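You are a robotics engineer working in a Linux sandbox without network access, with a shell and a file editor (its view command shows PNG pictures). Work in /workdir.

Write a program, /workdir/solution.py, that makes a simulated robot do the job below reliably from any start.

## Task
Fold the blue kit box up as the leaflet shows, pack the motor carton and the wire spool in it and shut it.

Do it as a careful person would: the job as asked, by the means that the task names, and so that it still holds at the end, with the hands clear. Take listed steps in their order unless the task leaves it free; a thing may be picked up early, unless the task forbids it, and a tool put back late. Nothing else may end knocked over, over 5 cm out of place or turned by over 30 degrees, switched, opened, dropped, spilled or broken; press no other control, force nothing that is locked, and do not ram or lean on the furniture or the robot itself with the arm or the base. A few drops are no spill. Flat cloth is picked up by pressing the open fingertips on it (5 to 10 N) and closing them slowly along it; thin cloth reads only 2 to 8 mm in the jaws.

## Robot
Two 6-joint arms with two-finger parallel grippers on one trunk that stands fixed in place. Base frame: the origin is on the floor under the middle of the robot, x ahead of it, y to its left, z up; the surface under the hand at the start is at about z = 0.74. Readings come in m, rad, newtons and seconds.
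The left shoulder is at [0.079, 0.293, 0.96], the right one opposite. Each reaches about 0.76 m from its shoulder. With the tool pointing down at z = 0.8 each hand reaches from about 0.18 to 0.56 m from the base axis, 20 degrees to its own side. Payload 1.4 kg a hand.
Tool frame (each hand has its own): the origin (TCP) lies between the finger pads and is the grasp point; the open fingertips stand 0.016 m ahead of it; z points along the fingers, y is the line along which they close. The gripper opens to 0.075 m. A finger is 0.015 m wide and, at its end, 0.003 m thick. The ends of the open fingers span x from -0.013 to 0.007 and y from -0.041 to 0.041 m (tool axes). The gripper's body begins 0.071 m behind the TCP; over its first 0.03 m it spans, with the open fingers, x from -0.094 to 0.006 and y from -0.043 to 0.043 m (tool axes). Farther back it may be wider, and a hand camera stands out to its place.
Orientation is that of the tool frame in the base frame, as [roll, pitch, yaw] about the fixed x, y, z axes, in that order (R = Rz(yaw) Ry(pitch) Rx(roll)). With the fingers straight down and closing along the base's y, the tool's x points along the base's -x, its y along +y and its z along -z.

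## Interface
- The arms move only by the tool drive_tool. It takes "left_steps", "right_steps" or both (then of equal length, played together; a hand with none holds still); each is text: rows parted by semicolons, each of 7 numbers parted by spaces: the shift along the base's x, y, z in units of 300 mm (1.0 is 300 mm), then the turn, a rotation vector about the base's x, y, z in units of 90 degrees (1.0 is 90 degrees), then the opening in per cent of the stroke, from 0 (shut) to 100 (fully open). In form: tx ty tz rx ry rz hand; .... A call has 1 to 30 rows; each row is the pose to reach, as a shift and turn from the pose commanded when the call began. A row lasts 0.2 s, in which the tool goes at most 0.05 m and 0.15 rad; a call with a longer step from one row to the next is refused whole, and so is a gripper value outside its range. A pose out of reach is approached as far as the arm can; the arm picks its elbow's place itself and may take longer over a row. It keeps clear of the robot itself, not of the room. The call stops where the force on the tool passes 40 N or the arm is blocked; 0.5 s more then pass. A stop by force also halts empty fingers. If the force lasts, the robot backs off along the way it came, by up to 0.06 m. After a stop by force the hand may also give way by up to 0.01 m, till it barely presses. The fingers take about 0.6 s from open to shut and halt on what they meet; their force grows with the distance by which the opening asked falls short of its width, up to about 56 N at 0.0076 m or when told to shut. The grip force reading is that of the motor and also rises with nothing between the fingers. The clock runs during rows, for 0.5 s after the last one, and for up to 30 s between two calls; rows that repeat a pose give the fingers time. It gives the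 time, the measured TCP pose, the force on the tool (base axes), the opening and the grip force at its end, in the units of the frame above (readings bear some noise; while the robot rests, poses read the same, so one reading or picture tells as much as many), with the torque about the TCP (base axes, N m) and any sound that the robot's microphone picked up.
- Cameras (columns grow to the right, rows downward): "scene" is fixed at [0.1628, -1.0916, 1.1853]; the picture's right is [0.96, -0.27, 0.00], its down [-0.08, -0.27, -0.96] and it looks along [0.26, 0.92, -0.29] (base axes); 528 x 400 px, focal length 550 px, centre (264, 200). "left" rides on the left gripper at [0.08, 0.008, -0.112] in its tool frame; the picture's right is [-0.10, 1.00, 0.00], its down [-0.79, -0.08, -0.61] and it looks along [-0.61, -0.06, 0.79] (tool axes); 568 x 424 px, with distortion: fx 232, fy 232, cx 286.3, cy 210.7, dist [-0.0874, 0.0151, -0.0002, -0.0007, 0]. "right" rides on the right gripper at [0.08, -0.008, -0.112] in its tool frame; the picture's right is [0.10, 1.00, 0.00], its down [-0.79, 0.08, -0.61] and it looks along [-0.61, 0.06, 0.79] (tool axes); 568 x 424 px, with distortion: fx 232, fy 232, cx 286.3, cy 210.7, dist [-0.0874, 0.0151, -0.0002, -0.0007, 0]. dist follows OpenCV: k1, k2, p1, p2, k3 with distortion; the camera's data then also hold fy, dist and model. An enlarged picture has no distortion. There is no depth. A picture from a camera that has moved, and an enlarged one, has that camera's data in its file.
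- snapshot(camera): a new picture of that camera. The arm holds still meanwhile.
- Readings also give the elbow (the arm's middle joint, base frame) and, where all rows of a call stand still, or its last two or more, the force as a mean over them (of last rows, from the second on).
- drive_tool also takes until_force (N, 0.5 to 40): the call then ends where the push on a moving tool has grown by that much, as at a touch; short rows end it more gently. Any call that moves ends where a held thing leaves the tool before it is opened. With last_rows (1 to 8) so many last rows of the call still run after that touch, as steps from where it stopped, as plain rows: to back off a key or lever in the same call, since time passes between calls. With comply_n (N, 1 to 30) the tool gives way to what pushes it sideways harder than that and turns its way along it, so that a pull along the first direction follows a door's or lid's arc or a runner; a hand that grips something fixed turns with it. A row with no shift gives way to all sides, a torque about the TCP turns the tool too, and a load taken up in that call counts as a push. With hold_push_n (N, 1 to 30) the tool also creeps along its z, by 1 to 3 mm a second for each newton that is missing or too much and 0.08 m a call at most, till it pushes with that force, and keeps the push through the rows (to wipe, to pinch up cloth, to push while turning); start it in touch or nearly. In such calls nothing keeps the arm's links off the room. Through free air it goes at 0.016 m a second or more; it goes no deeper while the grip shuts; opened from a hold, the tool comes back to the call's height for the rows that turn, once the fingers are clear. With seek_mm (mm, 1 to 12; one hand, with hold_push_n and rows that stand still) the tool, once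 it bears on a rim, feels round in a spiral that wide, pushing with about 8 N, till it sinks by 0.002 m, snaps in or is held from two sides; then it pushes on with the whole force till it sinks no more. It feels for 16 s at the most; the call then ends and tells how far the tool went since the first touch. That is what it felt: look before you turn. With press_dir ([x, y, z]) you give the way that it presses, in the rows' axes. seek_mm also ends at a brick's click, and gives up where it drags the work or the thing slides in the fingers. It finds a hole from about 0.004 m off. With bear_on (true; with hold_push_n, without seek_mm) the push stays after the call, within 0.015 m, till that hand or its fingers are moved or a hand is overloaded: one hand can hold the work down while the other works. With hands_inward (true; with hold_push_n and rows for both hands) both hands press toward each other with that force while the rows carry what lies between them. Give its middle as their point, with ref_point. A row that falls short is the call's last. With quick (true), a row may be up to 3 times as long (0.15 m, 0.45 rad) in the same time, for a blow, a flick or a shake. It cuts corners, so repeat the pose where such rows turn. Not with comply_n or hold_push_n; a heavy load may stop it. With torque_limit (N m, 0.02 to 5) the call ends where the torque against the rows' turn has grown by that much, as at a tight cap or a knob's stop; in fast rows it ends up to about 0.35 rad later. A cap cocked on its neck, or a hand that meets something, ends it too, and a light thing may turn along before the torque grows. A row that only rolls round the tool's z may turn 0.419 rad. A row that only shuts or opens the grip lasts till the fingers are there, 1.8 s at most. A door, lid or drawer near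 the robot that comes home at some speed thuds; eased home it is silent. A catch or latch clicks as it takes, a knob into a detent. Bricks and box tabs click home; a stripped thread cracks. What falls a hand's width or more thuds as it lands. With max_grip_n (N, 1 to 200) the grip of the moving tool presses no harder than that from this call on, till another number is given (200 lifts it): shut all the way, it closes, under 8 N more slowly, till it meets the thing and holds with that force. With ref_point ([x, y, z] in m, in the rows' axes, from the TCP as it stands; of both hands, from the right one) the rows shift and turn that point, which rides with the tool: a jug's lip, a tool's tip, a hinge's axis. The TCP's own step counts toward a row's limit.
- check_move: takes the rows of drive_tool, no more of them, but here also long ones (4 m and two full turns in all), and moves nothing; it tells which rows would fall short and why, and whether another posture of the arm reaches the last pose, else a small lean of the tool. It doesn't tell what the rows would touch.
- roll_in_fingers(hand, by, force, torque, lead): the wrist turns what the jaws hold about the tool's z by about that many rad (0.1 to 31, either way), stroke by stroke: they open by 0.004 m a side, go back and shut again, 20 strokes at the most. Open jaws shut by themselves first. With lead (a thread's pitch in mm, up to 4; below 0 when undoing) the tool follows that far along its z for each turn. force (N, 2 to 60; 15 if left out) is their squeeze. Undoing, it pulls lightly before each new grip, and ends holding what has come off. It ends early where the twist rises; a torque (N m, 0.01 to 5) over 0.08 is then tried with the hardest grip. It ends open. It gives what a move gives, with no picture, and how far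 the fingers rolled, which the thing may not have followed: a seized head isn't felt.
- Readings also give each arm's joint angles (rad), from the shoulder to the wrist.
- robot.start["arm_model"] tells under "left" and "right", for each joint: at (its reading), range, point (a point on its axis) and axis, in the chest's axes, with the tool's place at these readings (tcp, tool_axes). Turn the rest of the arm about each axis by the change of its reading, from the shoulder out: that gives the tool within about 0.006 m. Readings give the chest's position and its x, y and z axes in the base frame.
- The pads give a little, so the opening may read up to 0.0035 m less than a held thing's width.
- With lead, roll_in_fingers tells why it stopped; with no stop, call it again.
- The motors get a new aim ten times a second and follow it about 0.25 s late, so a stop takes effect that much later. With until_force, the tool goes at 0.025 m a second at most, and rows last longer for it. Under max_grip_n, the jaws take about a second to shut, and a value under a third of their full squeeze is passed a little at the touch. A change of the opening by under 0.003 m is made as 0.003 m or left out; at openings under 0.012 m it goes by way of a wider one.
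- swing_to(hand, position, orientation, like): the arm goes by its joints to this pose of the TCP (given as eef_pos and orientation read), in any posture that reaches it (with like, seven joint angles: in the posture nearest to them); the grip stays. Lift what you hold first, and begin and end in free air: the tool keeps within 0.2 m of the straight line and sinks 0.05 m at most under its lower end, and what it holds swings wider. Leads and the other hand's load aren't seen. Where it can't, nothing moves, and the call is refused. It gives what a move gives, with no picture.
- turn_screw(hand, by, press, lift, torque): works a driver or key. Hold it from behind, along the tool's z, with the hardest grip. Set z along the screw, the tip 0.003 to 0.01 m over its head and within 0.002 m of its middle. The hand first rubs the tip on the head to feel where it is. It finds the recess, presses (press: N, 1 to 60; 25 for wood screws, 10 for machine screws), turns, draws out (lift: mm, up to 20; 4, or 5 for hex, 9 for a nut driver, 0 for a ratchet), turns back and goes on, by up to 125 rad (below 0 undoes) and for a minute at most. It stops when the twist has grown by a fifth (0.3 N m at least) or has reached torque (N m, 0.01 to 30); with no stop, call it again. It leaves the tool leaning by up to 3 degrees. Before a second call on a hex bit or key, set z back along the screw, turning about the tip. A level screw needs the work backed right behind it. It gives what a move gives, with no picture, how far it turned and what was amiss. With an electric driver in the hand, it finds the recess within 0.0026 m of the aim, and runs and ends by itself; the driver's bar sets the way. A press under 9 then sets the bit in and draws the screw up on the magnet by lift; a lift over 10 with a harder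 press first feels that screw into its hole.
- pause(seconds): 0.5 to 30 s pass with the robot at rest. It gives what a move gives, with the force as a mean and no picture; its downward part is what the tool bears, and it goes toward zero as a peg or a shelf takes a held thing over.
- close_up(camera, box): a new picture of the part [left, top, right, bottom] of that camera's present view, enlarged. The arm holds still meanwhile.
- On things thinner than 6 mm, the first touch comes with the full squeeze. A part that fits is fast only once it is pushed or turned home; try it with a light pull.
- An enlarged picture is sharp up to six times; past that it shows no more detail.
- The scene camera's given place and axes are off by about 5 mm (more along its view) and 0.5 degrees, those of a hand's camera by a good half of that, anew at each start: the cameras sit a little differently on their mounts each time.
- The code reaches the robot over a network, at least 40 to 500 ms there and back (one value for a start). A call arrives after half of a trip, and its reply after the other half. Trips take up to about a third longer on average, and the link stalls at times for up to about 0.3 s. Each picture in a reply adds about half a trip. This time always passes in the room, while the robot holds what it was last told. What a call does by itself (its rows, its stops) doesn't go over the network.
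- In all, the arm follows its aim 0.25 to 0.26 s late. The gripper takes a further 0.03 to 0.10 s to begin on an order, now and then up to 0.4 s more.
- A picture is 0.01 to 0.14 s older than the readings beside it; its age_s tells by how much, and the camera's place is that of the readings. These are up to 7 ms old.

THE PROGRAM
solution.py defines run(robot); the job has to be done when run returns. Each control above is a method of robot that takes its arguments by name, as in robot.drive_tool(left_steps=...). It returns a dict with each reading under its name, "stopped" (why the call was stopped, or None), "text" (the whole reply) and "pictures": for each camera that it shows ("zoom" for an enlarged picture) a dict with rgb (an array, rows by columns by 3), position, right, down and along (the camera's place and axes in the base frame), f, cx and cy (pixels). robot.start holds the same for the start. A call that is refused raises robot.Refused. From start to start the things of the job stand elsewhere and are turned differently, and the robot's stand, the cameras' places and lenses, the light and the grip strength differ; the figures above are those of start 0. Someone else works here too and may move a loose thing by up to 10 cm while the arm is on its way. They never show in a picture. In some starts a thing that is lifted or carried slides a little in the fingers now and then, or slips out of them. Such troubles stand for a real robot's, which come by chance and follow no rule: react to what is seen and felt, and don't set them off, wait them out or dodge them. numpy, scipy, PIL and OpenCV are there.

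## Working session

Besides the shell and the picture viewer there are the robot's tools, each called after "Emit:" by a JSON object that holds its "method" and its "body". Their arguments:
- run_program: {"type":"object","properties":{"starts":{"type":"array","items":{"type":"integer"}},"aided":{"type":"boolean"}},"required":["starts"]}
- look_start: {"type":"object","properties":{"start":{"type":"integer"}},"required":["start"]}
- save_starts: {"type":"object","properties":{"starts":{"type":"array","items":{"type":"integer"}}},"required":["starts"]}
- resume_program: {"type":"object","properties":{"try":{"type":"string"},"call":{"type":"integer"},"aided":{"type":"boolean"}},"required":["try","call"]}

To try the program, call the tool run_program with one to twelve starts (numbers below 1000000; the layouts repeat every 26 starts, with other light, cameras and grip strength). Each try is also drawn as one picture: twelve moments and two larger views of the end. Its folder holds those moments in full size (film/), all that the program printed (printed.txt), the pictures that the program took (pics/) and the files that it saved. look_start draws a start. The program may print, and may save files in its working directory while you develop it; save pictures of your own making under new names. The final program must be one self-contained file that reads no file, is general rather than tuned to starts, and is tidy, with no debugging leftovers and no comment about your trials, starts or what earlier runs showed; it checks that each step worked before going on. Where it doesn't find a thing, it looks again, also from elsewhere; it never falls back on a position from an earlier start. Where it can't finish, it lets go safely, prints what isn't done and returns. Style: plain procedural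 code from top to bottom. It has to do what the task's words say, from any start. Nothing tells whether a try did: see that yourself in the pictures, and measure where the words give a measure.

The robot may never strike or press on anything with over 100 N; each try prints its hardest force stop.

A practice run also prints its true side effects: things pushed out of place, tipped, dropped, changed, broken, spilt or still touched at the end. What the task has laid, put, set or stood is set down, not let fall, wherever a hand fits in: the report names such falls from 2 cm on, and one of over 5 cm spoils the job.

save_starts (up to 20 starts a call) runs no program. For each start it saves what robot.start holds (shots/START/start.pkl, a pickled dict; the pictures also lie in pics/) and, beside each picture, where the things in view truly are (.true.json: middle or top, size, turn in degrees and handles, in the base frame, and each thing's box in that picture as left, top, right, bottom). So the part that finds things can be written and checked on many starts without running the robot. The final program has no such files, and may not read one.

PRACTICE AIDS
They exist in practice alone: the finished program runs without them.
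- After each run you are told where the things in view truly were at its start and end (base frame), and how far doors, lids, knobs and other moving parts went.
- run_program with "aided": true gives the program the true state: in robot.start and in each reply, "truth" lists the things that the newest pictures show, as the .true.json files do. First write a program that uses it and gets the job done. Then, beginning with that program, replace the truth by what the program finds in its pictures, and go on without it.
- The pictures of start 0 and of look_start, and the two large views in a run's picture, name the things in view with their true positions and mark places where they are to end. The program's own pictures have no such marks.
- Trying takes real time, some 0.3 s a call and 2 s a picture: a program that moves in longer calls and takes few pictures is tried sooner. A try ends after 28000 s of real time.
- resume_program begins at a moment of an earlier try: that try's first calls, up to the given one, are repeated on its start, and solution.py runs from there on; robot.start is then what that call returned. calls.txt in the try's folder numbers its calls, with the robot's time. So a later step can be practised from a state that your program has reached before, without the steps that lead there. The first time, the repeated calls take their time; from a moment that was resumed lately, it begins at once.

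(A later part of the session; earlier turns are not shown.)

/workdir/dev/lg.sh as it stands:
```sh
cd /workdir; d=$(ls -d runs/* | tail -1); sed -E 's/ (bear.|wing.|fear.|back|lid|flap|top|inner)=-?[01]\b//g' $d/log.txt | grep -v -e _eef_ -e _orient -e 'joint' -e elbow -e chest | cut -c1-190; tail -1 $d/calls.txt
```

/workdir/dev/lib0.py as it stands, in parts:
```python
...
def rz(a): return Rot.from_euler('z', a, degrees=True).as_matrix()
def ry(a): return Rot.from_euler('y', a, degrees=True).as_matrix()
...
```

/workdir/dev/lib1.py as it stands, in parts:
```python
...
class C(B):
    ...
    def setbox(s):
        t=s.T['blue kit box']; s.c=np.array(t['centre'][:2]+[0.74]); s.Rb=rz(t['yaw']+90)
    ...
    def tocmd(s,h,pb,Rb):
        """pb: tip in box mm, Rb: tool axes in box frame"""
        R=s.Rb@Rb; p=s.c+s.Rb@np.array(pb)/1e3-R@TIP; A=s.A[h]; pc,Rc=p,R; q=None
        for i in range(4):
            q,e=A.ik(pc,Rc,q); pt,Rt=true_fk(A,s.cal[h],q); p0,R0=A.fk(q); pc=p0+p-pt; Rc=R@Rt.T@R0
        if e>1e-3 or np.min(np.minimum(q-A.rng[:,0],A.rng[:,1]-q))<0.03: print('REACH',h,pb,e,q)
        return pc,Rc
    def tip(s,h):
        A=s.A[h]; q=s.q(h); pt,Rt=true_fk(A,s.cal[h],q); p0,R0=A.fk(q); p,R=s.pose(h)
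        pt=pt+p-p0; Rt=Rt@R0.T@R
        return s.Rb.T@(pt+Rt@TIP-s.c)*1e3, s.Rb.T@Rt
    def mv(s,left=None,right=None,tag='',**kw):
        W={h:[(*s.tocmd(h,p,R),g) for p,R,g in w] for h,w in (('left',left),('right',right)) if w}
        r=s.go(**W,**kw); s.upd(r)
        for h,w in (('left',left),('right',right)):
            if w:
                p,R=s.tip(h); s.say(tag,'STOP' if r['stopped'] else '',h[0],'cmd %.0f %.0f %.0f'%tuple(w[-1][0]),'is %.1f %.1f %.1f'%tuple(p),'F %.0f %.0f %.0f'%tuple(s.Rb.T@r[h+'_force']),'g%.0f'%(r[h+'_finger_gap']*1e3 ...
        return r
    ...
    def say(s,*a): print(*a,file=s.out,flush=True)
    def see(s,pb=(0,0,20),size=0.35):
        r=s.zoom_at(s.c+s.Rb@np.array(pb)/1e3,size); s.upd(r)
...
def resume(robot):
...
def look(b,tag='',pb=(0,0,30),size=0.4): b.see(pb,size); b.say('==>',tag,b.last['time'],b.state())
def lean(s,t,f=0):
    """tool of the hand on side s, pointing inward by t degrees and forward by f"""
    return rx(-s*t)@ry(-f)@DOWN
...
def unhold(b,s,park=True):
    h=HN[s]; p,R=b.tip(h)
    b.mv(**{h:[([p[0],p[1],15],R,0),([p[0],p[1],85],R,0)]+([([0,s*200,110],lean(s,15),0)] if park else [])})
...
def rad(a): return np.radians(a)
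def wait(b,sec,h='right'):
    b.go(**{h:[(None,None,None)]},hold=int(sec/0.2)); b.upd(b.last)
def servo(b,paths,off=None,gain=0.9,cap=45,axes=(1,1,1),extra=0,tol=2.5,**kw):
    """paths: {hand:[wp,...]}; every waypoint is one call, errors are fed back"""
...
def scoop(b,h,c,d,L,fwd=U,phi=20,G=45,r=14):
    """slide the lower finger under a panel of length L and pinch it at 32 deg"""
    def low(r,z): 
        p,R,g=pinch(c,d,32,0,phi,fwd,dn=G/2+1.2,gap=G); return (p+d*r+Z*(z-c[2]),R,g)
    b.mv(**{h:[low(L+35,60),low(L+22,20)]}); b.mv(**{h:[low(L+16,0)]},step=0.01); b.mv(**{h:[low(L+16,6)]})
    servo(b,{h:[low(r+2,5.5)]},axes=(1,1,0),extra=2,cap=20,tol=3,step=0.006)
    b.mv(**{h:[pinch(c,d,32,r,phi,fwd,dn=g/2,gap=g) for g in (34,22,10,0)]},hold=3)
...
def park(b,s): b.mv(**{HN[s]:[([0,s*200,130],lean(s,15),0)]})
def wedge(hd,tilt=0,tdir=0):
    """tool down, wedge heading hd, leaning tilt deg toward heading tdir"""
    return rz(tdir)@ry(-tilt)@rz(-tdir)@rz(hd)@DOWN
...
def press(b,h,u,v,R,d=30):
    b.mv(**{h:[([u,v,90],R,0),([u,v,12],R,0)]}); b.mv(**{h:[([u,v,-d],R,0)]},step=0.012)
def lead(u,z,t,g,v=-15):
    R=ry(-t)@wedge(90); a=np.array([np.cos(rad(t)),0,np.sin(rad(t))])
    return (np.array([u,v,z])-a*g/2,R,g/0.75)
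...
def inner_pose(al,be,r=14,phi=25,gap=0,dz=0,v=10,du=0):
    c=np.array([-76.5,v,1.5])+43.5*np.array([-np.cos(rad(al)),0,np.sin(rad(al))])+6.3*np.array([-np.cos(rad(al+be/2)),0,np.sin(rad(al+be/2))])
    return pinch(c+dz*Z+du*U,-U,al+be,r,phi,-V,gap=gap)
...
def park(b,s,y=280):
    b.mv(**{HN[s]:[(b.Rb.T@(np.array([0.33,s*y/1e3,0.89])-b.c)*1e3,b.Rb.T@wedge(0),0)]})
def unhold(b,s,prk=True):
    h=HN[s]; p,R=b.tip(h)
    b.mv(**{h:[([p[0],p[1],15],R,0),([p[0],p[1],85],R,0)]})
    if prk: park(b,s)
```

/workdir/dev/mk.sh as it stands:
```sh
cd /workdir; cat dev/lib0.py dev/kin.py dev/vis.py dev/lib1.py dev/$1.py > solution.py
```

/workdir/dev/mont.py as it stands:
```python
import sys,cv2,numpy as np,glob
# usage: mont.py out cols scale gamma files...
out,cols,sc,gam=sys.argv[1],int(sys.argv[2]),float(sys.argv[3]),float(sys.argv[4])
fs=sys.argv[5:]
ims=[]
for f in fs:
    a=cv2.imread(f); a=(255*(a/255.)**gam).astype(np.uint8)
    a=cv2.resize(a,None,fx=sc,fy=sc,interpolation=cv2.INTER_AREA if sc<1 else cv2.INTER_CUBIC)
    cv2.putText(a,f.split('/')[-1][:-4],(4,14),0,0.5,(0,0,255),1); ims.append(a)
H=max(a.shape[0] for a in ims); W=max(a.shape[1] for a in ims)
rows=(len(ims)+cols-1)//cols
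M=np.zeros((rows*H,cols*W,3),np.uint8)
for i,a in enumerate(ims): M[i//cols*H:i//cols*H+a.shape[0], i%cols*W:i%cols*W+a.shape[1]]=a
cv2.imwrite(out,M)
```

Emit:
{"method": "resume_program", "body": {"try": "032_start14", "call": 93, "aided": true}}

```text
start 14: the program ran to its end; ended at 244 s after 29 calls; force stops 0; side effects: none; picture: runs/036_start14/film.png
truly, at the start (base frame, m): blue kit box middle [0.386, -0.01, 0.741], turned -99.0 degrees; motor carton middle [0.458, 0.267, 0.754], turned 42.0 degrees; blue kit box inside top [0.388, -0.01, 0.743], turned -99.0 degrees; wire spool middle [0.478, -0.206, 0.753], turned -111.0 degrees; blue kit box left front ear middle [0.304, 0.112, 0.741], turned to -0.0 degrees (shut 90.0, open 0.0); blue kit box left side middle [0.403, 0.097, 0.741], turned to 0.0 degrees (shut 90.0, open 0.0); blue kit box left back ear middle [0.499, 0.081, 0.741], turned to 0.0 degrees (shut 90.0, open 0.0); blue kit box front wall middle [0.289, 0.005, 0.741], turned to -0.0 degrees (shut 90.0, open 0.0); blue kit box wall top middle [0.264, 0.009, 0.741], turned to -0.0 degrees (shut 90.0, open 0.0); blue kit box inner wall middle [0.24, 0.013, 0.741], turned to -0.0 degrees (shut 90.0, open 0.0); blue kit box back wall middle [0.483, -0.026, 0.741], turned to -0.0 degrees (shut 90.0, open 0.0); blue kit box left lid wing middle [0.593, 0.056, 0.741], turned to 0.0 degrees (shut 90.0, open 0.0); blue kit box right front ear middle [0.27, -0.101, 0.741], turned to -0.0 degrees (shut 90.0, open 0.0); blue kit box right side middle [0.369, -0.117, 0.741], turned to 0.0 degrees (shut 90.0, open 0.0); blue kit box lid middle [0.575, -0.04, 0.741], turned to 0.0 degrees (shut 90.0, open 0.0); blue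 kit box right back ear middle [0.465, -0.132, 0.741], turned to 0.0 degrees (shut 90.0, open 0.0)
truly, at the end (base frame, m): blue kit box middle [0.361, -0.006, 0.741], turned 2.0 degrees; motor carton middle [0.49, 0.382, 0.754], turned 0.0 degrees; blue kit box inside top [0.361, -0.004, 0.743], turned 2.0 degrees; wire spool middle [0.488, -0.361, 0.753], turned -110.0 degrees; blue kit box inner wall middle [0.365, -0.132, 0.771], turned to 76.9 degrees (shut 90.0, open 0.0); blue kit box left front ear middle [0.3, -0.083, 0.768], turned to 84.9 degrees (shut 90.0, open 0.0); blue kit box front wall middle [0.364, -0.103, 0.745], turned to 9.4 degrees (shut 90.0, open 0.0); blue kit box right front ear middle [0.428, -0.079, 0.768], turned to 84.8 degrees (shut 90.0, open 0.0); blue kit box wall top middle [0.365, -0.128, 0.749], turned to 0.8 degrees (shut 90.0, open 0.0); blue kit box left side middle [0.271, -0.008, 0.763], turned to 79.6 degrees (shut 90.0, open 0.0); blue kit box right side middle [0.452, -0.003, 0.763], turned to 77.9 degrees (shut 90.0, open 0.0); blue kit box lid flap middle [0.352, 0.274, 0.742], turned to 0.2 degrees (shut 90.0, open 0.0); blue kit box lid middle [0.355, 0.186, 0.742], turned to -0.2 degrees (shut 90.0, open 0.0); blue kit box back wall middle [0.358, 0.093, 0.742], turned to 0.2 degrees (shut 90.0, open 0.0); blue kit box left lid wing middle [0.257, 0.185, 0.742], turned to 0.7 degrees (shut 90.0, open 0.0); blue kit box left back ear middle [0.267, 0.089, 0.762], turned to -0.8 degrees (shut 90.0, open 0.0)
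truly, parts that move: blue kit box left front ear turns from 90 (shut) to 0 (open) degrees: -0 at the start, -0 to 85 on the way, 84.9 at the end; blue kit box left side turns from 90 (shut) to 0 (open) degrees: 0 at the start, 0 to 79.6 on the way, 79.6 at the end; blue kit box left back ear turns from 90 (shut) to 0 (open) degrees: 0 at the start, -0.9 to 0 on the way, -0.8 at the end; blue kit box front wall turns from 90 (shut) to 0 (open) degrees: -0 at the start, -0 to 15 on the way, 9.4 at the end; blue kit box wall top turns from 90 (shut) to 0 (open) degrees: -0 at the start, -0 to 13.1 on the way, 0.8 at the end; blue kit box inner wall turns from 90 (shut) to 0 (open) degrees: -0 at the start, -0 to 133.8 on the way, 76.9 at the end; blue kit box back wall turns from 90 (shut) to 0 (open) degrees: -0 at the start, -0.8 to 2.8 on the way, 0.2 at the end; blue kit box left lid wing turns from 90 (shut) to 0 (open) degrees: 0 at the start, 0 to 0.7 on the way, 0.7 at the end
REACH right [-65.4321  10.      47.2967] 0.014017748349179945 [0.965  1.2266 1.0422 1.5359 2.4863 1.0459]
REACH right [-51.0912  10.      49.4226] 0.04405533874842561 [0.9826 1.2925 0.8879 1.5359 2.4738 1.0674]
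```

```bash
cd /workdir; sh dev/lg.sh | tail -20
```

```text
  r cmd -174 10 26 is -175.1 10.4 28.6 F 0 -1 -3 g45 box(-1,-0,y89,t0) sideR=78 fearR=85 front=9 fearL=85 sideL=80 
  r cmd -130 10 26 is -134.1 8.6 28.9 F -2 -2 -1 g45 box(-1,-0,y89,t0) sideR=78 fearR=85 front=12 fearL=85 sideL=80 
  r cmd -126 11 26 is -128.3 9.7 28.8 F -1 -2 -2 g45 box(-1,-0,y89,t0) sideR=78 fearR=85 front=13 top=2 fearL=85 sideL=80 
  r cmd -138 10 9 is -134.3 10.0 18.4 F 0 1 2 g2 box(-2,-1,y89,t0) sideR=78 fearR=85 front=12 top=9 fearL=85 inner=10 sideL=80 
  l cmd 41 -4 85 is 41.9 -6.0 85.4 F -0 -0 -1 g0 box(-2,-1,y89,t0) sideR=78 fearR=85 front=12 top=9 fearL=85 inner=10 sideL=80 
  l cmd 311 42 150 is 311.1 38.7 154.6 F 0 -2 0 g0 box(-2,-1,y89,t0) sideR=78 fearR=85 front=12 top=9 fearL=85 inner=10 sideL=80 
  r cmd -130 10 12 is -124.9 13.2 19.8 F -1 3 3 g2 box(5,-3,y87,t4) sideR=78 fearR=85 front=4 top=13 fearL=85 inner=51 sideL=80 
  r cmd -119 10 11 is -112.3 10.8 19.6 F -2 0 4 g2 box(11,3,y91,t5) sideR=78 fearR=85 front=2 top=10 fearL=85 inner=96 sideL=80 
  r cmd -113 10 6 is -109.8 10.0 17.6 F -2 1 4 g2 box(11,6,y93,t4) sideR=78 fearR=85 front=3 top=10 fearL=85 inner=122 sideL=80 
  r cmd -110 10 3 is -109.0 10.6 16.0 F -3 1 4 g2 box(9,8,y93,t2) sideR=78 fearR=85 front=6 top=9 fearL=85 inner=134 sideL=80 
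==> over 228.6 box(9,8,y93,t2) sideR=78 fearR=85 front=6 top=9 fearL=85 inner=134 sideL=80
  r cmd -102 10 22 is -102.9 10.3 27.2 F 2 -1 -1 g2 box(13,7,y93,t2) sideR=78 fearR=85 front=14 top=7 fearL=85 inner=128 sideL=80 
  r cmd -90 10 35 is -89.8 9.3 40.1 F -2 0 -1 g2 box(25,5,y93,t5) sideR=78 fearR=85 front=14 top=7 back=2 fearL=85 inner=125 sideL=80 
  r cmd -79 10 42 is -78.1 11.4 46.7 F -6 2 2 g2 box(36,7,y93,t6) sideR=78 fearR=85 lid=3 front=14 top=7 back=3 fearL=85 inner=123 sideL=80 
==> raised 238.1 box(42,7,y93,t6) sideR=78 fearR=85 lid=2 front=15 top=7 back=3 fearL=85 inner=122 sideL=80
  r cmd -96 10 52 is -92.8 11.4 50.9 F 4 -2 -2 g2 box(26,5,y92,t7) sideR=78 fearR=85 lid=2 front=15 top=5 back=3 fearL=85 inner=103 sideL=80 
  r cmd -96 10 52 is -93.7 11.6 50.7 F -1 1 -1 g24 box(26,6,y92,t0) sideR=78 fearR=85 front=9 fearL=85 inner=77 sideL=80 
  r cmd -55 10 104 is -55.3 9.6 104.6 F -4 1 1 g24 box(26,6,y92,t0) sideR=78 fearR=85 front=9 fearL=85 inner=77 sideL=80 
==> released 243.1 box(26,6,y92,t0) sideR=78 fearR=85 front=9 fearL=85 inner=77 sideL=80
122 243.3 s close_up
```

```bash
cd /workdir; cat > dev/e28.py <<'E'
def run(robot):
    b=resume(robot)
    park(b,-1)
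    press(b,'left',55,0,rz(-90)@lean(1,25,6))
    scoop(b,'right',np.array([-126.3,10,1.5]),-U,44.5,fwd=-V)
    for al in (30,50,70,90,100):
        b.mv(right=[inner_pose(al,10,du=al/8)],astep=0.13)
    wait(b,3); look(b,'raised',(-100,0,20),0.25)
    b.mv(right=[inner_pose(al,10) for al in (80,58)]); unhold(b,1); b.setbox()
    for al,be in ((40,45),(20,85),(5,120),(0,148)):
        b.mv(right=[inner_pose(al,be,dz=-be/12)],astep=0.13)
    wait(b,3); look(b,'over',(-100,0,20),0.25)
    b.mv(right=[inner_pose(al,be,dz=-4) for al,be in ((20,110),(35,85),(45,80))])
    b.mv(right=[inner_pose(45,80,gap=24)],hold=2); b.mv(right=[inner_pose(45,80,r=80,gap=24)]); look(b,'released',(-100,0,20),0.25)
E
sh dev/mk.sh e28
```

```text
(no output)
```

Emit:
{"method": "resume_program", "body": {"try": "032_start14", "call": 93, "aided": true}}

```text
start 14: the program ran to its end; ended at 246 s after 30 calls; force stops 0; side effects: none; picture: runs/037_start14/film.png
truly, at the start (base frame, m): blue kit box middle [0.386, -0.01, 0.741], turned -99.0 degrees; motor carton middle [0.458, 0.267, 0.754], turned 42.0 degrees; blue kit box inside top [0.388, -0.01, 0.743], turned -99.0 degrees; wire spool middle [0.478, -0.206, 0.753], turned -111.0 degrees; blue kit box left front ear middle [0.304, 0.112, 0.741], turned to -0.0 degrees (shut 90.0, open 0.0); blue kit box left side middle [0.403, 0.097, 0.741], turned to 0.0 degrees (shut 90.0, open 0.0); blue kit box left back ear middle [0.499, 0.081, 0.741], turned to 0.0 degrees (shut 90.0, open 0.0); blue kit box front wall middle [0.289, 0.005, 0.741], turned to -0.0 degrees (shut 90.0, open 0.0); blue kit box wall top middle [0.264, 0.009, 0.741], turned to -0.0 degrees (shut 90.0, open 0.0); blue kit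 box inner wall middle [0.24, 0.013, 0.741], turned to -0.0 degrees (shut 90.0, open 0.0); blue kit box back wall middle [0.483, -0.026, 0.741], turned to -0.0 degrees (shut 90.0, open 0.0); blue kit box left lid wing middle [0.593, 0.056, 0.741], turned to 0.0 degrees (shut 90.0, open 0.0); blue kit box right front ear middle [0.27, -0.101, 0.741], turned to -0.0 degrees (shut 90.0, open 0.0); blue kit box right side middle [0.369, -0.117, 0.741], turned to 0.0 degrees (shut 90.0, open 0.0); blue kit box lid middle [0.575, -0.04, 0.741], turned to 0.0 degrees (shut 90.0, open 0.0); blue kit box right back ear middle [0.465, -0.132, 0.741], turned to 0.0 degrees (shut 90.0, open 0.0)
truly, at the end (base frame, m): blue kit box middle [0.372, -0.042, 0.741], turned -3.0 degrees; motor carton middle [0.49, 0.382, 0.754], turned 0.0 degrees; blue kit box inside top [0.372, -0.04, 0.743], turned -3.0 degrees; wire spool middle [0.488, -0.361, 0.753], turned -110.0 degrees; blue kit box inner wall middle [0.367, -0.139, 0.799], turned to 61.6 degrees (shut 90.0, open 0.0); blue kit box wall top middle [0.367, -0.147, 0.778], turned to 5.1 degrees (shut 90.0, open 0.0); blue kit box left front ear middle [0.304, -0.114, 0.768], turned to 84.3 degrees (shut 90.0, open 0.0); blue kit box front wall middle [0.367, -0.132, 0.758], turned to 51.1 degrees (shut 90.0, open 0.0); blue kit box right front ear middle [0.433, -0.121, 0.768], turned to 84.9 degrees (shut 90.0, open 0.0); blue kit box left side middle [0.281, -0.037, 0.763], turned to 78.0 degrees (shut 90.0, open 0.0); blue kit box right side middle [0.463, -0.047, 0.763], turned to 77.2 degrees (shut 90.0, open 0.0); blue kit box lid flap middle [0.388, 0.238, 0.742], turned to 0.2 degrees (shut 90.0, open 0.0); blue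 kit box back wall middle [0.378, 0.056, 0.742], turned to 0.1 degrees (shut 90.0, open 0.0); blue kit box left back ear middle [0.286, 0.061, 0.762], turned to -0.8 degrees (shut 90.0, open 0.0); blue kit box left lid wing middle [0.285, 0.157, 0.742], turned to 0.7 degrees (shut 90.0, open 0.0); blue kit box right back ear middle [0.469, 0.051, 0.762], turned to -1.1 degrees (shut 90.0, open 0.0)
truly, parts that move: blue kit box left front ear turns from 90 (shut) to 0 (open) degrees: -0 at the start, -0 to 108.9 on the way, 84.3 at the end; blue kit box left side turns from 90 (shut) to 0 (open) degrees: 0 at the start, 0 to 79.6 on the way, 78 at the end; blue kit box left back ear turns from 90 (shut) to 0 (open) degrees: 0 at the start, -0.9 to 0 on the way, -0.8 at the end; blue kit box front wall turns from 90 (shut) to 0 (open) degrees: -0 at the start, -0 to 93.7 on the way, 51.1 at the end; blue kit box wall top turns from 90 (shut) to 0 (open) degrees: -0 at the start, -0 to 17.7 on the way, 5.1 at the end; blue kit box inner wall turns from 90 (shut) to 0 (open) degrees: -0 at the start, -0 to 107.4 on the way, 61.6 at the end; blue kit box back wall turns from 90 (shut) to 0 (open) degrees: -0 at the start, -0.2 to 3 on the way, 0.1 at the end; blue kit box left lid wing turns from 90 (shut) to 0 (open) degrees: 0 at the start, 0 to 0.7 on the way, 0.7 at the end
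```

```bash
cd /workdir; sh dev/lg.sh | tail -22
```

```text
  r cmd -130 10 26 is -132.6 8.8 29.0 F -2 -1 1 g45 box(-7,-3,y89,t0) sideR=78 fearR=85 front=14 top=2 fearL=85 inner=2 sideL=80 
  r cmd -127 11 26 is -130.6 9.5 28.6 F -1 -1 -0 g45 box(-7,-3,y89,t0) sideR=78 fearR=85 front=14 top=2 fearL=85 inner=2 sideL=80 
  r cmd -138 10 9 is -135.3 10.1 17.4 F -0 1 2 g2 box(-8,-3,y89,t0) sideR=78 fearR=85 front=14 top=8 fearL=85 inner=9 sideL=80 
  r cmd -126 10 36 is -129.7 21.7 31.5 F -1 1 -5 g2 box(-10,-1,y84,t1) sideR=78 fearR=85 front=27 top=7 fearL=85 inner=6 sideL=80 
  r cmd -109 10 52 is -119.2 24.1 43.6 F -3 -2 -3 g2 box(-11,-0,y83,t0) sideR=78 fearR=85 front=46 top=9 fearL=85 inner=7 sideL=80 
  r cmd -87 10 62 is -101.6 23.7 56.6 F -4 -2 -2 g2 box(-11,1,y83,t1) sideR=78 fearR=85 front=68 top=7 fearL=85 inner=6 sideL=80 
  r cmd -62 10 65 is -80.3 20.1 63.3 F -3 -3 -4 g2 box(-11,-0,y83,t3) sideR=78 fearR=90 front=90 top=5 back=3 fearL=90 inner=4 sideL=79 
  r cmd -50 10 64 is -75.2 17.7 63.5 F -8 -0 -2 g2 box(-11,-1,y84,t3) sideR=77 fearR=106 front=94 top=10 back=3 fearL=109 inner=8 sideL=79 
==> raised 223.8 box(-11,-1,y84,t3) sideR=77 fearR=106 front=94 top=10 back=3 fearL=109 inner=8 sideL=79
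  r cmd -108 10 57 is -110.3 11.6 59.7 F 2 -6 -4 g2 box(-13,-5,y86,t3) sideR=77 fearR=85 front=63 top=2 back=3 fearL=86 inner=2 sideL=79 
  l cmd 40 -12 85 is 39.3 -14.7 83.9 F 0 1 -1 g0 box(-13,-4,y87,t3) sideR=77 fearR=85 front=62 top=2 back=2 fearL=86 inner=2 sideL=79 
  l cmd 311 42 150 is 310.5 39.6 152.9 F -1 2 -1 g0 box(-12,-4,y87,t3) sideR=77 fearR=85 front=62 top=2 back=2 fearL=86 inner=2 sideL=79 
  r cmd -114 10 45 is -108.5 11.9 53.7 F -1 1 2 g2 box(-13,-3,y87,t1) sideR=77 fearR=85 front=68 top=8 fearL=86 inner=8 sideL=79 
  r cmd -117 10 28 is -121.5 10.4 40.7 F -3 0 5 g2 box(-12,-2,y88,t0) sideR=77 fearR=85 front=41 top=18 fearL=86 inner=47 sideL=79 
  r cmd -114 10 12 is -125.0 9.7 31.1 F -5 2 6 g2 box(-11,-1,y88,t0) sideR=77 fearR=85 front=30 top=16 fearL=86 inner=84 sideL=79 
  r cmd -110 10 3 is -119.7 8.8 30.9 F -6 2 7 g2 box(-7,-1,y88,t0) sideR=77 fearR=85 front=31 top=15 fearL=86 inner=107 sideL=78 
==> over 240.5 box(-6,-2,y88,t0) sideR=77 fearR=85 front=31 top=15 fearL=86 inner=107 sideL=78
  r cmd -100 10 46 is -101.2 12.4 51.8 F -5 2 1 g2 box(2,-1,y87,t2) sideR=77 fearR=85 front=51 top=6 fearL=84 inner=66 sideL=78 
  r cmd -100 10 50 is -101.4 12.9 51.9 F -1 0 0 g24 box(2,-1,y87,t0) sideR=77 fearR=85 front=51 top=5 fearL=84 inner=62 sideL=78 
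  r cmd -62 10 104 is -63.0 10.6 109.5 F -2 1 -0 g24 box(2,-1,y87,t0) sideR=77 fearR=85 front=51 top=5 fearL=84 inner=62 sideL=78 
==> released 245.5 box(2,-1,y87,t0) sideR=77 fearR=85 front=51 top=5 fearL=84 inner=62 sideL=78
123 245.8 s close_up
```

```bash
cd /workdir; cat > dev/e29.py <<'E'
def run(robot):
    b=resume(robot)
    b.mv(right=[lead(-130,120,35,40),lead(-115,70,35,40)])
    press(b,'left',55,0,rz(-90)@lean(1,25,6))
    off=None
    for u,z,t,g in ((-94,68,35,40),(-64,64,35,40),(-48,50,35,40),(-46,40,22,35),(-50,31,10,29),(-57,23,2,21),(-62,20,0,15)):
        off=servo(b,{'right':[lead(u,z,t,g)]},off,extra=1,cap=40,step=0.012); b.see((-60,0,30),0.25)
    w=lead(-68.7,18,0,9.3)
    r=b.mv(right=[(w[0]+off['right'],w[1],0)],hold=4); look(b,'crimp',(-60,0,30),0.25); b.say(r['text'])
    b.mv(right=[(w[0],w[1],0)]); b.mv(right=[(w[0],w[1],40)],hold=2); b.mv(right=[(w[0]+90*Z,w[1],40)]); look(b,'free',(-60,0,30),0.25)
E
sh dev/mk.sh e29
```

```text
(no output)
```

Emit:
{"method": "resume_program", "body": {"try": "037_start14", "call": 123, "aided": true}}

```text
start 14: the program ran to its end; ended at 283 s after 31 calls; force stops 0; side effects: kit box is still touched; picture: runs/038_start14/film.png
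truly, at the start (base frame, m): blue kit box middle [0.386, -0.01, 0.741], turned -99.0 degrees; motor carton middle [0.458, 0.267, 0.754], turned 42.0 degrees; blue kit box inside top [0.388, -0.01, 0.743], turned -99.0 degrees; wire spool middle [0.478, -0.206, 0.753], turned -111.0 degrees; blue kit box left front ear middle [0.304, 0.112, 0.741], turned to -0.0 degrees (shut 90.0, open 0.0); blue kit box left side middle [0.403, 0.097, 0.741], turned to 0.0 degrees (shut 90.0, open 0.0); blue kit box left back ear middle [0.499, 0.081, 0.741], turned to 0.0 degrees (shut 90.0, open 0.0); blue kit box front wall middle [0.289, 0.005, 0.741], turned to -0.0 degrees (shut 90.0, open 0.0); blue kit box wall top middle [0.264, 0.009, 0.741], turned to -0.0 degrees (shut 90.0, open 0.0); blue kit box inner wall middle [0.24, 0.013, 0.741], turned to -0.0 degrees (shut 90.0, open 0.0); blue kit box back wall middle [0.483, -0.026, 0.741], turned to -0.0 degrees (shut 90.0, open 0.0); blue kit box left lid wing middle [0.593, 0.056, 0.741], turned to 0.0 degrees (shut 90.0, open 0.0); blue kit box right front ear middle [0.27, -0.101, 0.741], turned to -0.0 degrees (shut 90.0, open 0.0); blue kit box right side middle [0.369, -0.117, 0.741], turned to 0.0 degrees (shut 90.0, open 0.0); blue kit box lid middle [0.575, -0.04, 0.741], turned to 0.0 degrees (shut 90.0, open 0.0); blue kit box right back ear middle [0.465, -0.132, 0.741], turned to 0.0 degrees (shut 90.0, open 0.0)
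truly, at the end (base frame, m): blue kit box middle [0.377, -0.053, 0.741], turned -3.0 degrees; motor carton middle [0.49, 0.382, 0.754], turned 0.0 degrees; blue kit box inside top [0.377, -0.051, 0.743], turned -3.0 degrees; wire spool middle [0.488, -0.361, 0.753], turned -110.0 degrees; blue kit box back wall middle [0.382, 0.045, 0.742], turned to 0.2 degrees (shut 90.0, open 0.0); blue kit box inner wall middle [0.371, -0.159, 0.796], turned to 61.5 degrees (shut 90.0, open 0.0); blue kit box wall top middle [0.37, -0.164, 0.773], turned to 5.1 degrees (shut 90.0, open 0.0); blue kit box front wall middle [0.371, -0.146, 0.756], turned to 42.6 degrees (shut 90.0, open 0.0); blue kit box left front ear middle [0.308, -0.125, 0.768], turned to 84.2 degrees (shut 90.0, open 0.0); blue kit box right front ear middle [0.437, -0.132, 0.768], turned to 84.8 degrees (shut 90.0, open 0.0); blue kit box right back ear middle [0.474, 0.039, 0.762], turned to -1.1 degrees (shut 90.0, open 0.0); blue kit box left back ear middle [0.291, 0.05, 0.762], turned to -0.8 degrees (shut 90.0, open 0.0); blue kit box right side middle [0.468, -0.058, 0.763], turned to 77.2 degrees (shut 90.0, open 0.0); blue kit box left side middle [0.286, -0.048, 0.763], turned to 78.0 degrees (shut 90.0, open 0.0); blue kit box lid middle [0.388, 0.138, 0.742], turned to -0.2 degrees (shut 90.0, open 0.0); blue kit box right lid wing middle [0.486, 0.135, 0.742], turned to 0.8 degrees (shut 90.0, open 0.0)
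truly, parts that move: blue kit box left front ear turns from 90 (shut) to 0 (open) degrees: -0 at the start, -0 to 108.9 on the way, 84.2 at the end; blue kit box left side turns from 90 (shut) to 0 (open) degrees: 0 at the start, 0 to 79.6 on the way, 78 at the end; blue kit box left back ear turns from 90 (shut) to 0 (open) degrees: 0 at the start, -0.9 to 0 on the way, -0.8 at the end; blue kit box front wall turns from 90 (shut) to 0 (open) degrees: -0 at the start, -0 to 93.7 on the way, 42.6 at the end; blue kit box wall top turns from 90 (shut) to 0 (open) degrees: -0 at the start, -0 to 17.7 on the way, 5.1 at the end; blue kit box inner wall turns from 90 (shut) to 0 (open) degrees: -0 at the start, -0 to 107.4 on the way, 61.5 at the end; blue kit box back wall turns from 90 (shut) to 0 (open) degrees: -0 at the start, -0.2 to 3 on the way, 0.2 at the end; blue kit box left lid wing turns from 90 (shut) to 0 (open) degrees: 0 at the start, 0 to 0.7 on the way, 0.7 at the end
REACH right [-146.383   -15.      108.5285] 0.20073097196927348 [ 0.0722  0.0798  2.3535  0.6057  0.9564 -2.0595]
REACH right [-131.383   -15.       58.5285] 0.18767367952981442 [ 0.1249  0.2419  2.4337  0.3269  0.962  -2.0595]
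REACH right [-110.383   -15.       56.5285] 0.170030829912656 [ 0.1968  0.2631  2.4264  0.2641  0.9725 -2.0595]
REACH right [-100.2585  -16.2866   17.8524] 0.16196317619062026 [ 0.2301  0.4239  2.444   0.0635  0.9786 -2.0595]
REACH right [-70.8129 -16.2516  13.7104] 0.1392068896793955 [ 0.3253  0.4647  2.415  -0.0097  0.9997 -2.0595]
REACH right [-61.4005 -16.5786  17.355 ] 0.13246197214412658 [ 0.354   0.4592  2.4001 -0.0073  1.0071 -2.0595]
REACH right [-41.9533 -16.823    5.4591] 0.11899617537377825 [ 0.4121  0.5256  2.3723 -0.0811  1.0237 -2.0595]
REACH right [-39.6144 -16.5878   7.1598] 0.11736189525986418 [ 0.4192  0.5207  2.3692 -0.0773  1.0259 -2.0595]
REACH right [-36.917  -17.0415   2.5364] 0.10538135332249787 [ 0.5276  0.52    2.2432  0.1384  1.2434 -2.0595]
REACH right [-37.3318 -17.0601   2.2026] 0.1056127693677945 [ 0.5265  0.5206  2.2443  0.1371  1.2432 -2.0595]
REACH right [-39.979  -17.1749  -3.2156] 0.09417829423725119 [ 0.6102  0.5691  2.1096  0.3319  1.4258 -2.0595]
REACH right [-41.8232 -17.4036  -4.532 ] 0.09513309839149522 [ 0.6056  0.5707  2.1147  0.3259  1.4253 -2.0595]
REACH right [-45.5891 -17.6044 -10.7342] 0.08683453815384799 [ 0.6536  0.6308  2.0178  0.4469  1.5377 -2.0595]
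REACH right [-48.3042 -17.7996 -12.3512] 0.08810040405597876 [ 0.6475  0.6314  2.0265  0.4378  1.5375 -2.0595]
REACH right [-51.3561 -18.2087 -15.5035] 0.08686023834432555 [ 0.654   0.6506  2.0071  0.4605  1.5645 -2.0595]
REACH right [-53.1658 -18.2551 -16.3676] 0.0876698057475209 [ 0.65    0.6502  2.0132  0.4549  1.5645 -2.0595]
REACH right [-58.0739 -18.466  -18.8053] 0.08992144273524152 [ 0.639   0.6498  2.0292  0.4394  1.5644 -2.0595]
REACH right [-73.35 -15.    18.  ] 0.09583678010733075 [ 0.6101  0.5115  2.0697  0.5378  1.5642 -2.0595]
REACH right [-73.35 -15.    18.  ] 0.09583678010733075 [ 0.6101  0.5115  2.0697  0.5378  1.5642 -2.0595]
REACH right [-73.35 -15.   108.  ] 0.09621652967772841 [ 0.6083  0.3125  1.9325  0.8739  1.5641 -2.0595]
```

```bash
cd /workdir; sh dev/lg.sh | tail -42; d=$(ls -d runs/* | tail -1); python dev/mont.py pics/a.png 3 0.8 0.8 $(ls $d/pics/*zoom.png | tail -9)
```

```text
  l cmd 55 0 12 is 56.1 -2.5 12.4 F 0 -1 2 g0 box(0,0,y87,t0) inner=62 top=5 fearL=84 front=51 fearR=85 sideL=78 sideR=77 
  l cmd 55 0 -30 is 48.2 -7.1 2.4 F 5 3 14 g0 box(-9,-4,y87,t0) inner=62 top=5 fearL=84 front=50 fearR=85 sideL=78 sideR=77 
==> crimp 277.9 box(-11,-6,y87,t0) inner=67 top=5 fearL=84 front=52 fearR=85 sideL=78 sideR=77
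time: 277.9
left_force: [-3.2, 4.5, 13.1]
left_wrist_torque: [0.08, 0.04, -0.07]
left_finger_gap: 0.0
left_grasp_force: 41.6
right_force: [0.2, -0.2, 1.0]
right_wrist_torque: [0.02, 0.05, 0.01]
right_finger_gap: 0.0121
right_grasp_force: 0.0
==> free 282.1 box(-11,-6,y87,t0) inner=62 top=5 fearL=84 front=43 fearR=85 sideL=78 sideR=77
154 282.3 s close_up
```

```bash
cd /workdir; cat >> dev/lib1.py <<'E'
def lead(u,z,t,g,v=10):
    R=ry(-t)@wedge(-90); a=np.array([np.cos(rad(t)),0,np.sin(rad(t))])
    return (np.array([u,v,z])-a*g/2,R,g/0.75)
def press(b,h,u,v,R,d=30):
    b.mv(**{h:[([u,v,90],R,0),([u,v,12],R,0)]}); off=np.zeros(3)
    for z in (-d/4,-d*0.6,-d):
        b.mv(**{h:[(np.array([u,v,z])+off,R,0)]},step=0.012); off+=(np.array([u,v,0])-b.tip(h)[0])*[1,1,0]*1.3
E
sed -i "s/print('REACH',h,pb,e,q)/s.say('REACH',h,pb,round(e,3),q.round(2))/" dev/lib1.py
sh dev/mk.sh e29
```

```text
(no output)
```

Emit:
{"method": "resume_program", "body": {"try": "037_start14", "call": 123, "aided": true}}

```text
start 14: the program ran to its end; ended at 281 s after 31 calls; force stops 0; side effects: none; picture: runs/039_start14/film.png
truly, at the start (base frame, m): blue kit box middle [0.386, -0.01, 0.741], turned -99.0 degrees; motor carton middle [0.458, 0.267, 0.754], turned 42.0 degrees; blue kit box inside top [0.388, -0.01, 0.743], turned -99.0 degrees; wire spool middle [0.478, -0.206, 0.753], turned -111.0 degrees; blue kit box left front ear middle [0.304, 0.112, 0.741], turned to -0.0 degrees (shut 90.0, open 0.0); blue kit box left side middle [0.403, 0.097, 0.741], turned to 0.0 degrees (shut 90.0, open 0.0); blue kit box left back ear middle [0.499, 0.081, 0.741], turned to 0.0 degrees (shut 90.0, open 0.0); blue kit box front wall middle [0.289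, 0.005, 0.741], turned to -0.0 degrees (shut 90.0, open 0.0); blue kit box wall top middle [0.264, 0.009, 0.741], turned to -0.0 degrees (shut 90.0, open 0.0); blue kit box inner wall middle [0.24, 0.013, 0.741], turned to -0.0 degrees (shut 90.0, open 0.0); blue kit box back wall middle [0.483, -0.026, 0.741], turned to -0.0 degrees (shut 90.0, open 0.0); blue kit box left lid wing middle [0.593, 0.056, 0.741], turned to 0.0 degrees (shut 90.0, open 0.0); blue kit box right front ear middle [0.27, -0.101, 0.741], turned to -0.0 degrees (shut 90.0, open 0.0); blue kit box right side middle [0.369, -0.117, 0.741], turned to 0.0 degrees (shut 90.0, open 0.0); blue kit box lid middle [0.575, -0.04, 0.741], turned to 0.0 degrees (shut 90.0, open 0.0); blue kit box right back ear middle [0.465, -0.132, 0.741], turned to 0.0 degrees (shut 90.0, open 0.0)
truly, at the end (base frame, m): blue kit box middle [0.374, -0.051, 0.742], turned -3.0 degrees; motor carton middle [0.49, 0.382, 0.754], turned 0.0 degrees; blue kit box inside top [0.374, -0.049, 0.743], turned -3.0 degrees; wire spool middle [0.488, -0.361, 0.753], turned -110.0 degrees; blue kit box back wall middle [0.38, 0.047, 0.742], turned to -0.1 degrees (shut 90.0, open 0.0); blue kit box inner wall middle [0.37, -0.136, 0.792], turned to 71.3 degrees (shut 90.0, open 0.0); blue kit box wall top middle [0.369, -0.154, 0.779], turned to 28.9 degrees (shut 90.0, open 0.0); blue kit box right back ear middle [0.471, 0.041, 0.762], turned to -0.9 degrees (shut 90.0, open 0.0); blue kit box left back ear middle [0.289, 0.051, 0.763], turned to -0.7 degrees (shut 90.0, open 0.0); blue kit box front wall middle [0.369, -0.141, 0.759], turned to 52.7 degrees (shut 90.0, open 0.0); blue kit box left front ear middle [0.307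, -0.123, 0.767], turned to 85.6 degrees (shut 90.0, open 0.0); blue kit box right side middle [0.465, -0.056, 0.763], turned to 78.0 degrees (shut 90.0, open 0.0); blue kit box left side middle [0.284, -0.046, 0.763], turned to 79.8 degrees (shut 90.0, open 0.0); blue kit box right front ear middle [0.435, -0.13, 0.768], turned to 85.0 degrees (shut 90.0, open 0.0); blue kit box lid middle [0.385, 0.14, 0.741], turned to 0.1 degrees (shut 90.0, open 0.0); blue kit box right lid wing middle [0.483, 0.137, 0.742], turned to 0.8 degrees (shut 90.0, open 0.0)
truly, parts that move: blue kit box left front ear turns from 90 (shut) to 0 (open) degrees: -0 at the start, -0 to 91.7 on the way, 85.6 at the end; blue kit box left side turns from 90 (shut) to 0 (open) degrees: 0 at the start, 0 to 87.4 on the way, 79.8 at the end; blue kit box left back ear turns from 90 (shut) to 0 (open) degrees: 0 at the start, -0.8 to 0 on the way, -0.7 at the end; blue kit box front wall turns from 90 (shut) to 0 (open) degrees: -0 at the start, -0 to 90.9 on the way, 52.7 at the end; blue kit box wall top turns from 90 (shut) to 0 (open) degrees: -0 at the start, -0 to 57.6 on the way, 28.9 at the end; blue kit box inner wall turns from 90 (shut) to 0 (open) degrees: -0 at the start, -0 to 122.7 on the way, 71.3 at the end; blue kit box back wall turns from 90 (shut) to 0 (open) degrees: -0 at the start, -0.1 to 0.4 on the way, -0.1 at the end; blue kit box left lid wing turns from 90 (shut) to 0 (open) degrees: 0 at the start, 0 to 0.7 on the way, 0.7 at the end
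STOPPED stopped in row 2 (right hand): the held thing left the tool; the commanded pose is now the
```

```bash
cd /workdir; sh dev/lg.sh | tail -42; d=$(ls -d runs/* | tail -1); python dev/mont.py pics/a.png 3 0.8 0.8 $(ls $d/pics/*zoom.png | tail -9)
```

```text
  r cmd -131 10 59 is -132.1 7.8 60.1 F -1 -2 1 g40 box(0,0,y87,t0) inner=62 top=5 fearL=84 front=51 fearR=85 sideL=78 sideR=77 
  l cmd 55 0 12 is 54.6 -3.3 14.8 F -0 -1 1 g0 box(0,0,y87,t0) inner=62 top=5 fearL=84 front=51 fearR=85 sideL=78 sideR=77 
  l cmd 55 0 -8 is 53.3 -4.6 4.0 F 2 2 5 g0 box(-1,-1,y87,t0) inner=62 top=5 fearL=84 front=51 fearR=85 sideL=78 sideR=77 
  l cmd 57 6 -18 is 52.3 -4.9 3.7 F 3 -1 10 g0 box(-2,-1,y87,t0) inner=62 top=5 fearL=84 front=51 fearR=85 sideL=78 sideR=77 
  l cmd 61 12 -30 is 50.8 -4.9 2.6 F 6 -1 15 g0 box(-4,-2,y87,t0) inner=62 top=5 fearL=84 front=51 fearR=85 sideL=78 sideR=77 
  r cmd -110 10 57 is -110.1 9.1 59.0 F -1 -3 0 g40 box(-5,-2,y87,t0) inner=64 top=5 fearL=84 front=53 fearR=85 sideL=78 sideR=77 
  r cmd -111 11 54 is -109.7 8.5 57.7 F -0 -3 -0 g40 box(-5,-2,y87,t0) inner=66 top=5 fearL=84 front=53 fearR=85 sideL=78 sideR=77 
  r cmd -81 12 49 is -80.6 9.0 52.5 F -2 0 2 g40 box(-5,-2,y87,t0) inner=73 top=7 fearL=85 front=75 fearR=85 sideL=78 sideR=77 
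  r cmd -65 13 35 is -65.1 9.3 39.9 F -1 1 3 g40 box(-5,-2,y87,t0) inner=83 top=9 fearL=89 front=89 fearR=89 sideL=78 sideR=77 
 STOP r cmd -62 14 29 is -64.7 9.4 42.1 F -1 1 0 g35 box(-4,-2,y87,t0) inner=89 top=9 fearL=90 front=90 fearR=90 sideL=78 sideR=78 
  r cmd -60 14 21 is -62.9 9.7 38.1 F -6 -1 12 g35 box(-4,-2,y87,t0) inner=91 top=10 fearL=92 front=91 fearR=92 sideL=78 sideR=78 
  r cmd -62 15 12 is -63.7 9.7 36.7 F -6 0 16 g31 box(-4,-2,y87,t0) inner=102 top=8 fearL=91 front=91 fearR=91 sideL=80 sideR=80 
  r cmd -62 15 4 is -63.9 9.6 34.5 F -5 1 18 g30 box(-4,-2,y87,t0) inner=104 top=10 fearL=91 front=91 fearR=91 sideL=80 sideR=80 
  r cmd -66 15 -7 is -66.0 9.7 31.2 F -8 3 23 g26 box(-4,-2,y87,t0) inner=111 top=16 fearL=90 front=90 fearR=90 sideL=82 sideR=82 
  r cmd -67 15 -14 is -67.5 9.5 30.4 F -5 1 25 g23 box(-4,-2,y87,t0) inner=116 top=16 fearL=90 front=90 fearR=90 sideL=83 sideR=83 
  r cmd -69 15 -20 is -69.7 9.4 28.2 F -5 0 27 g19 box(-3,-2,y87,t0) inner=120 top=25 fearL=90 front=90 fearR=90 sideL=85 sideR=85 
  r cmd -69 15 -20 is -70.5 9.5 26.2 F -4 0 25 g17 box(-3,-2,y87,t0) inner=122 top=30 fearL=90 front=91 fearR=90 sideL=86 sideR=86 
  r cmd -72 15 -22 is -74.8 9.6 11.3 F -2 -1 18 g8 box(-4,-2,y87,t0) inner=122 top=57 fearL=90 front=91 fearR=90 sideL=87 sideR=87 
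==> crimp 276.0 box(-4,-2,y87,t0) inner=122 top=57 fearL=90 front=91 fearR=90 sideL=87 sideR=87
time: 276.0
left_force: [-0.4, 0.8, 1.1]
left_mean force: [0.8, 0.12, 0.34]
left_wrist_torque: [-0.07, 0.07, -0.04]
left_finger_gap: 0.0
left_grasp_force: 43.1
right_force: [0.4, -2.5, 17.6]
right_mean force: [0.42, -2.92, 18.8]
right_wrist_torque: [-0.17, 0.1, 0.03]
right_finger_gap: 0.0083
right_grasp_force: 49.8
  r cmd -73 10 18 is -77.0 9.6 14.3 F -2 3 -2 g8 box(-4,-2,y87,t0) inner=122 top=58 fearL=90 front=91 fearR=90 sideL=87 sideR=87 
  r cmd -73 10 18 is -73.5 9.7 14.4 F 0 1 0 g30 box(-5,-2,y87,t0) inner=110 top=45 fearL=89 front=89 fearR=89 sideL=87 sideR=87 
  r cmd -73 10 108 is -75.2 9.8 102.0 F -0 -0 -2 g30 box(-9,-2,y87,t0) inner=71 top=29 fearL=86 front=53 fearR=85 sideL=80 sideR=78 
==> free 280.6 box(-9,-2,y87,t0) inner=71 top=29 fearL=86 front=53 fearR=85 sideL=80 sideR=78
154 280.9 s close_up
```

View /workdir/pics/a.png

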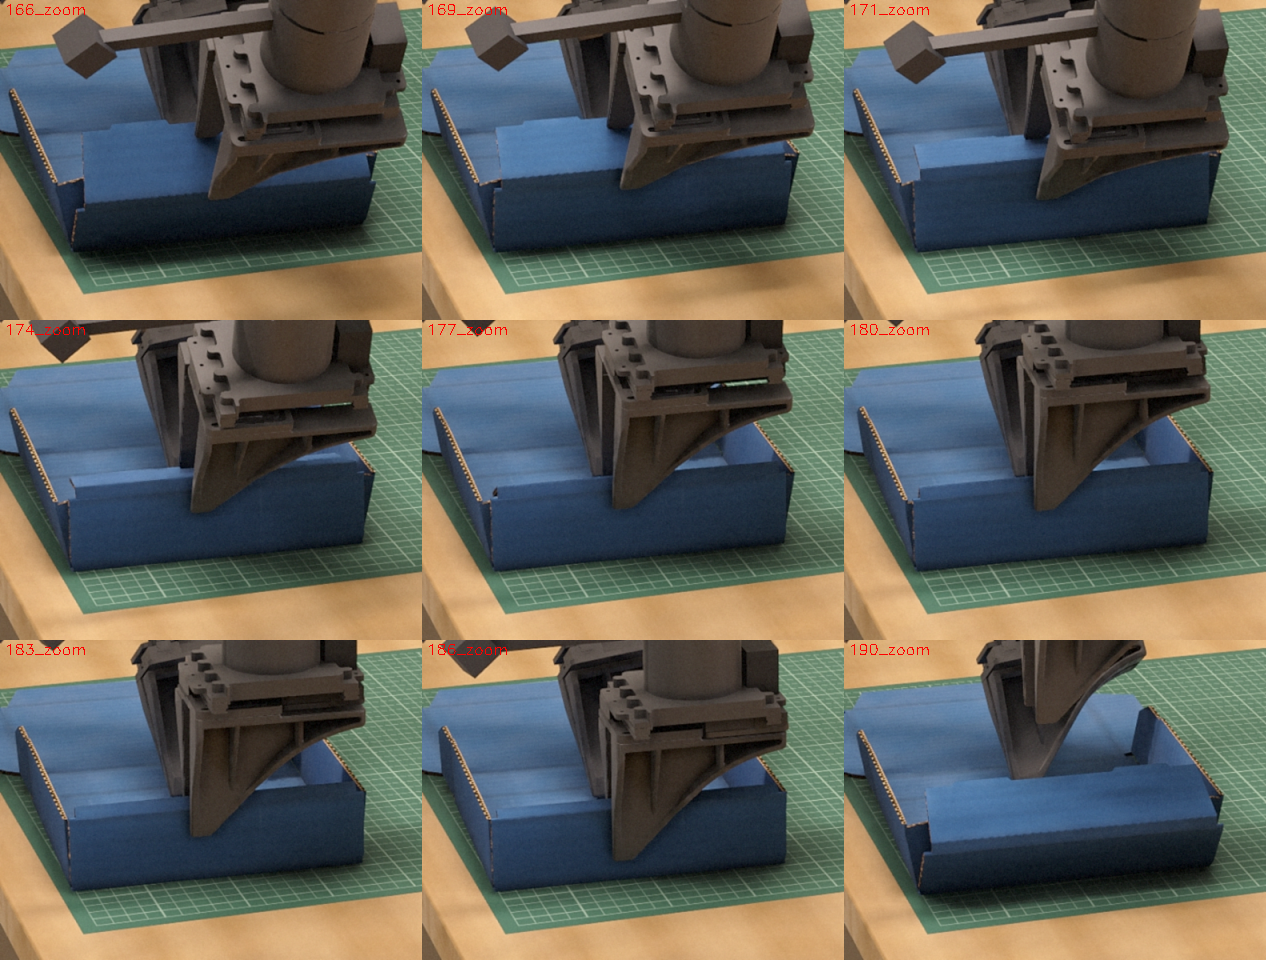

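```bash
cd /workdir; tail -14 runs/039_start14/calls.txt
```

```text
141 268.0 s drive_tool
142 268.2 s close_up
143 269.6 s drive_tool
144 271.1 s drive_tool
145 271.4 s close_up
146 272.9 s drive_tool
147 273.9 s drive_tool
148 274.1 s close_up
149 276.0 s drive_tool
150 276.2 s close_up
151 277.5 s drive_tool
152 279.1 s drive_tool
153 280.6 s drive_tool
154 280.9 s close_up
```

```bash
cd /workdir; cat > dev/e30.py <<'E'
def run(robot):
    b=resume(robot); b.cmd['right'][2]=0
    park(b,1) if 0 else None
    w=lead(-68.7,18,0,9.3)
    P=lambda z,g,t=0: (np.array([-73.4,10,z]),ry(-t)@w[1],g)
    b.mv(right=[P(11,0)],tag='relax')
    for grip,t in ((12,0),(20,0),(15,-10)):
        b.mv(right=[P(11,20)],hold=2,tag='open'); b.mv(right=[P(42,20,t)],tag='up')
        b.mv(right=[P(42,0,t)],hold=5,max_grip_n=grip,tag='grip')
        for z in (15,-5,-25,-40):
            r=b.mv(right=[P(z,0,t)],step=0.008,tag='down')
            if r['stopped']: break
        b.say(r['text'][-300:]); b.see((-60,0,30),0.25); p=b.tip('right')[0]; b.mv(right=[P(p[2],0,t)],tag='relax')
E
sh dev/mk.sh e30
```

```text
(no output)
```

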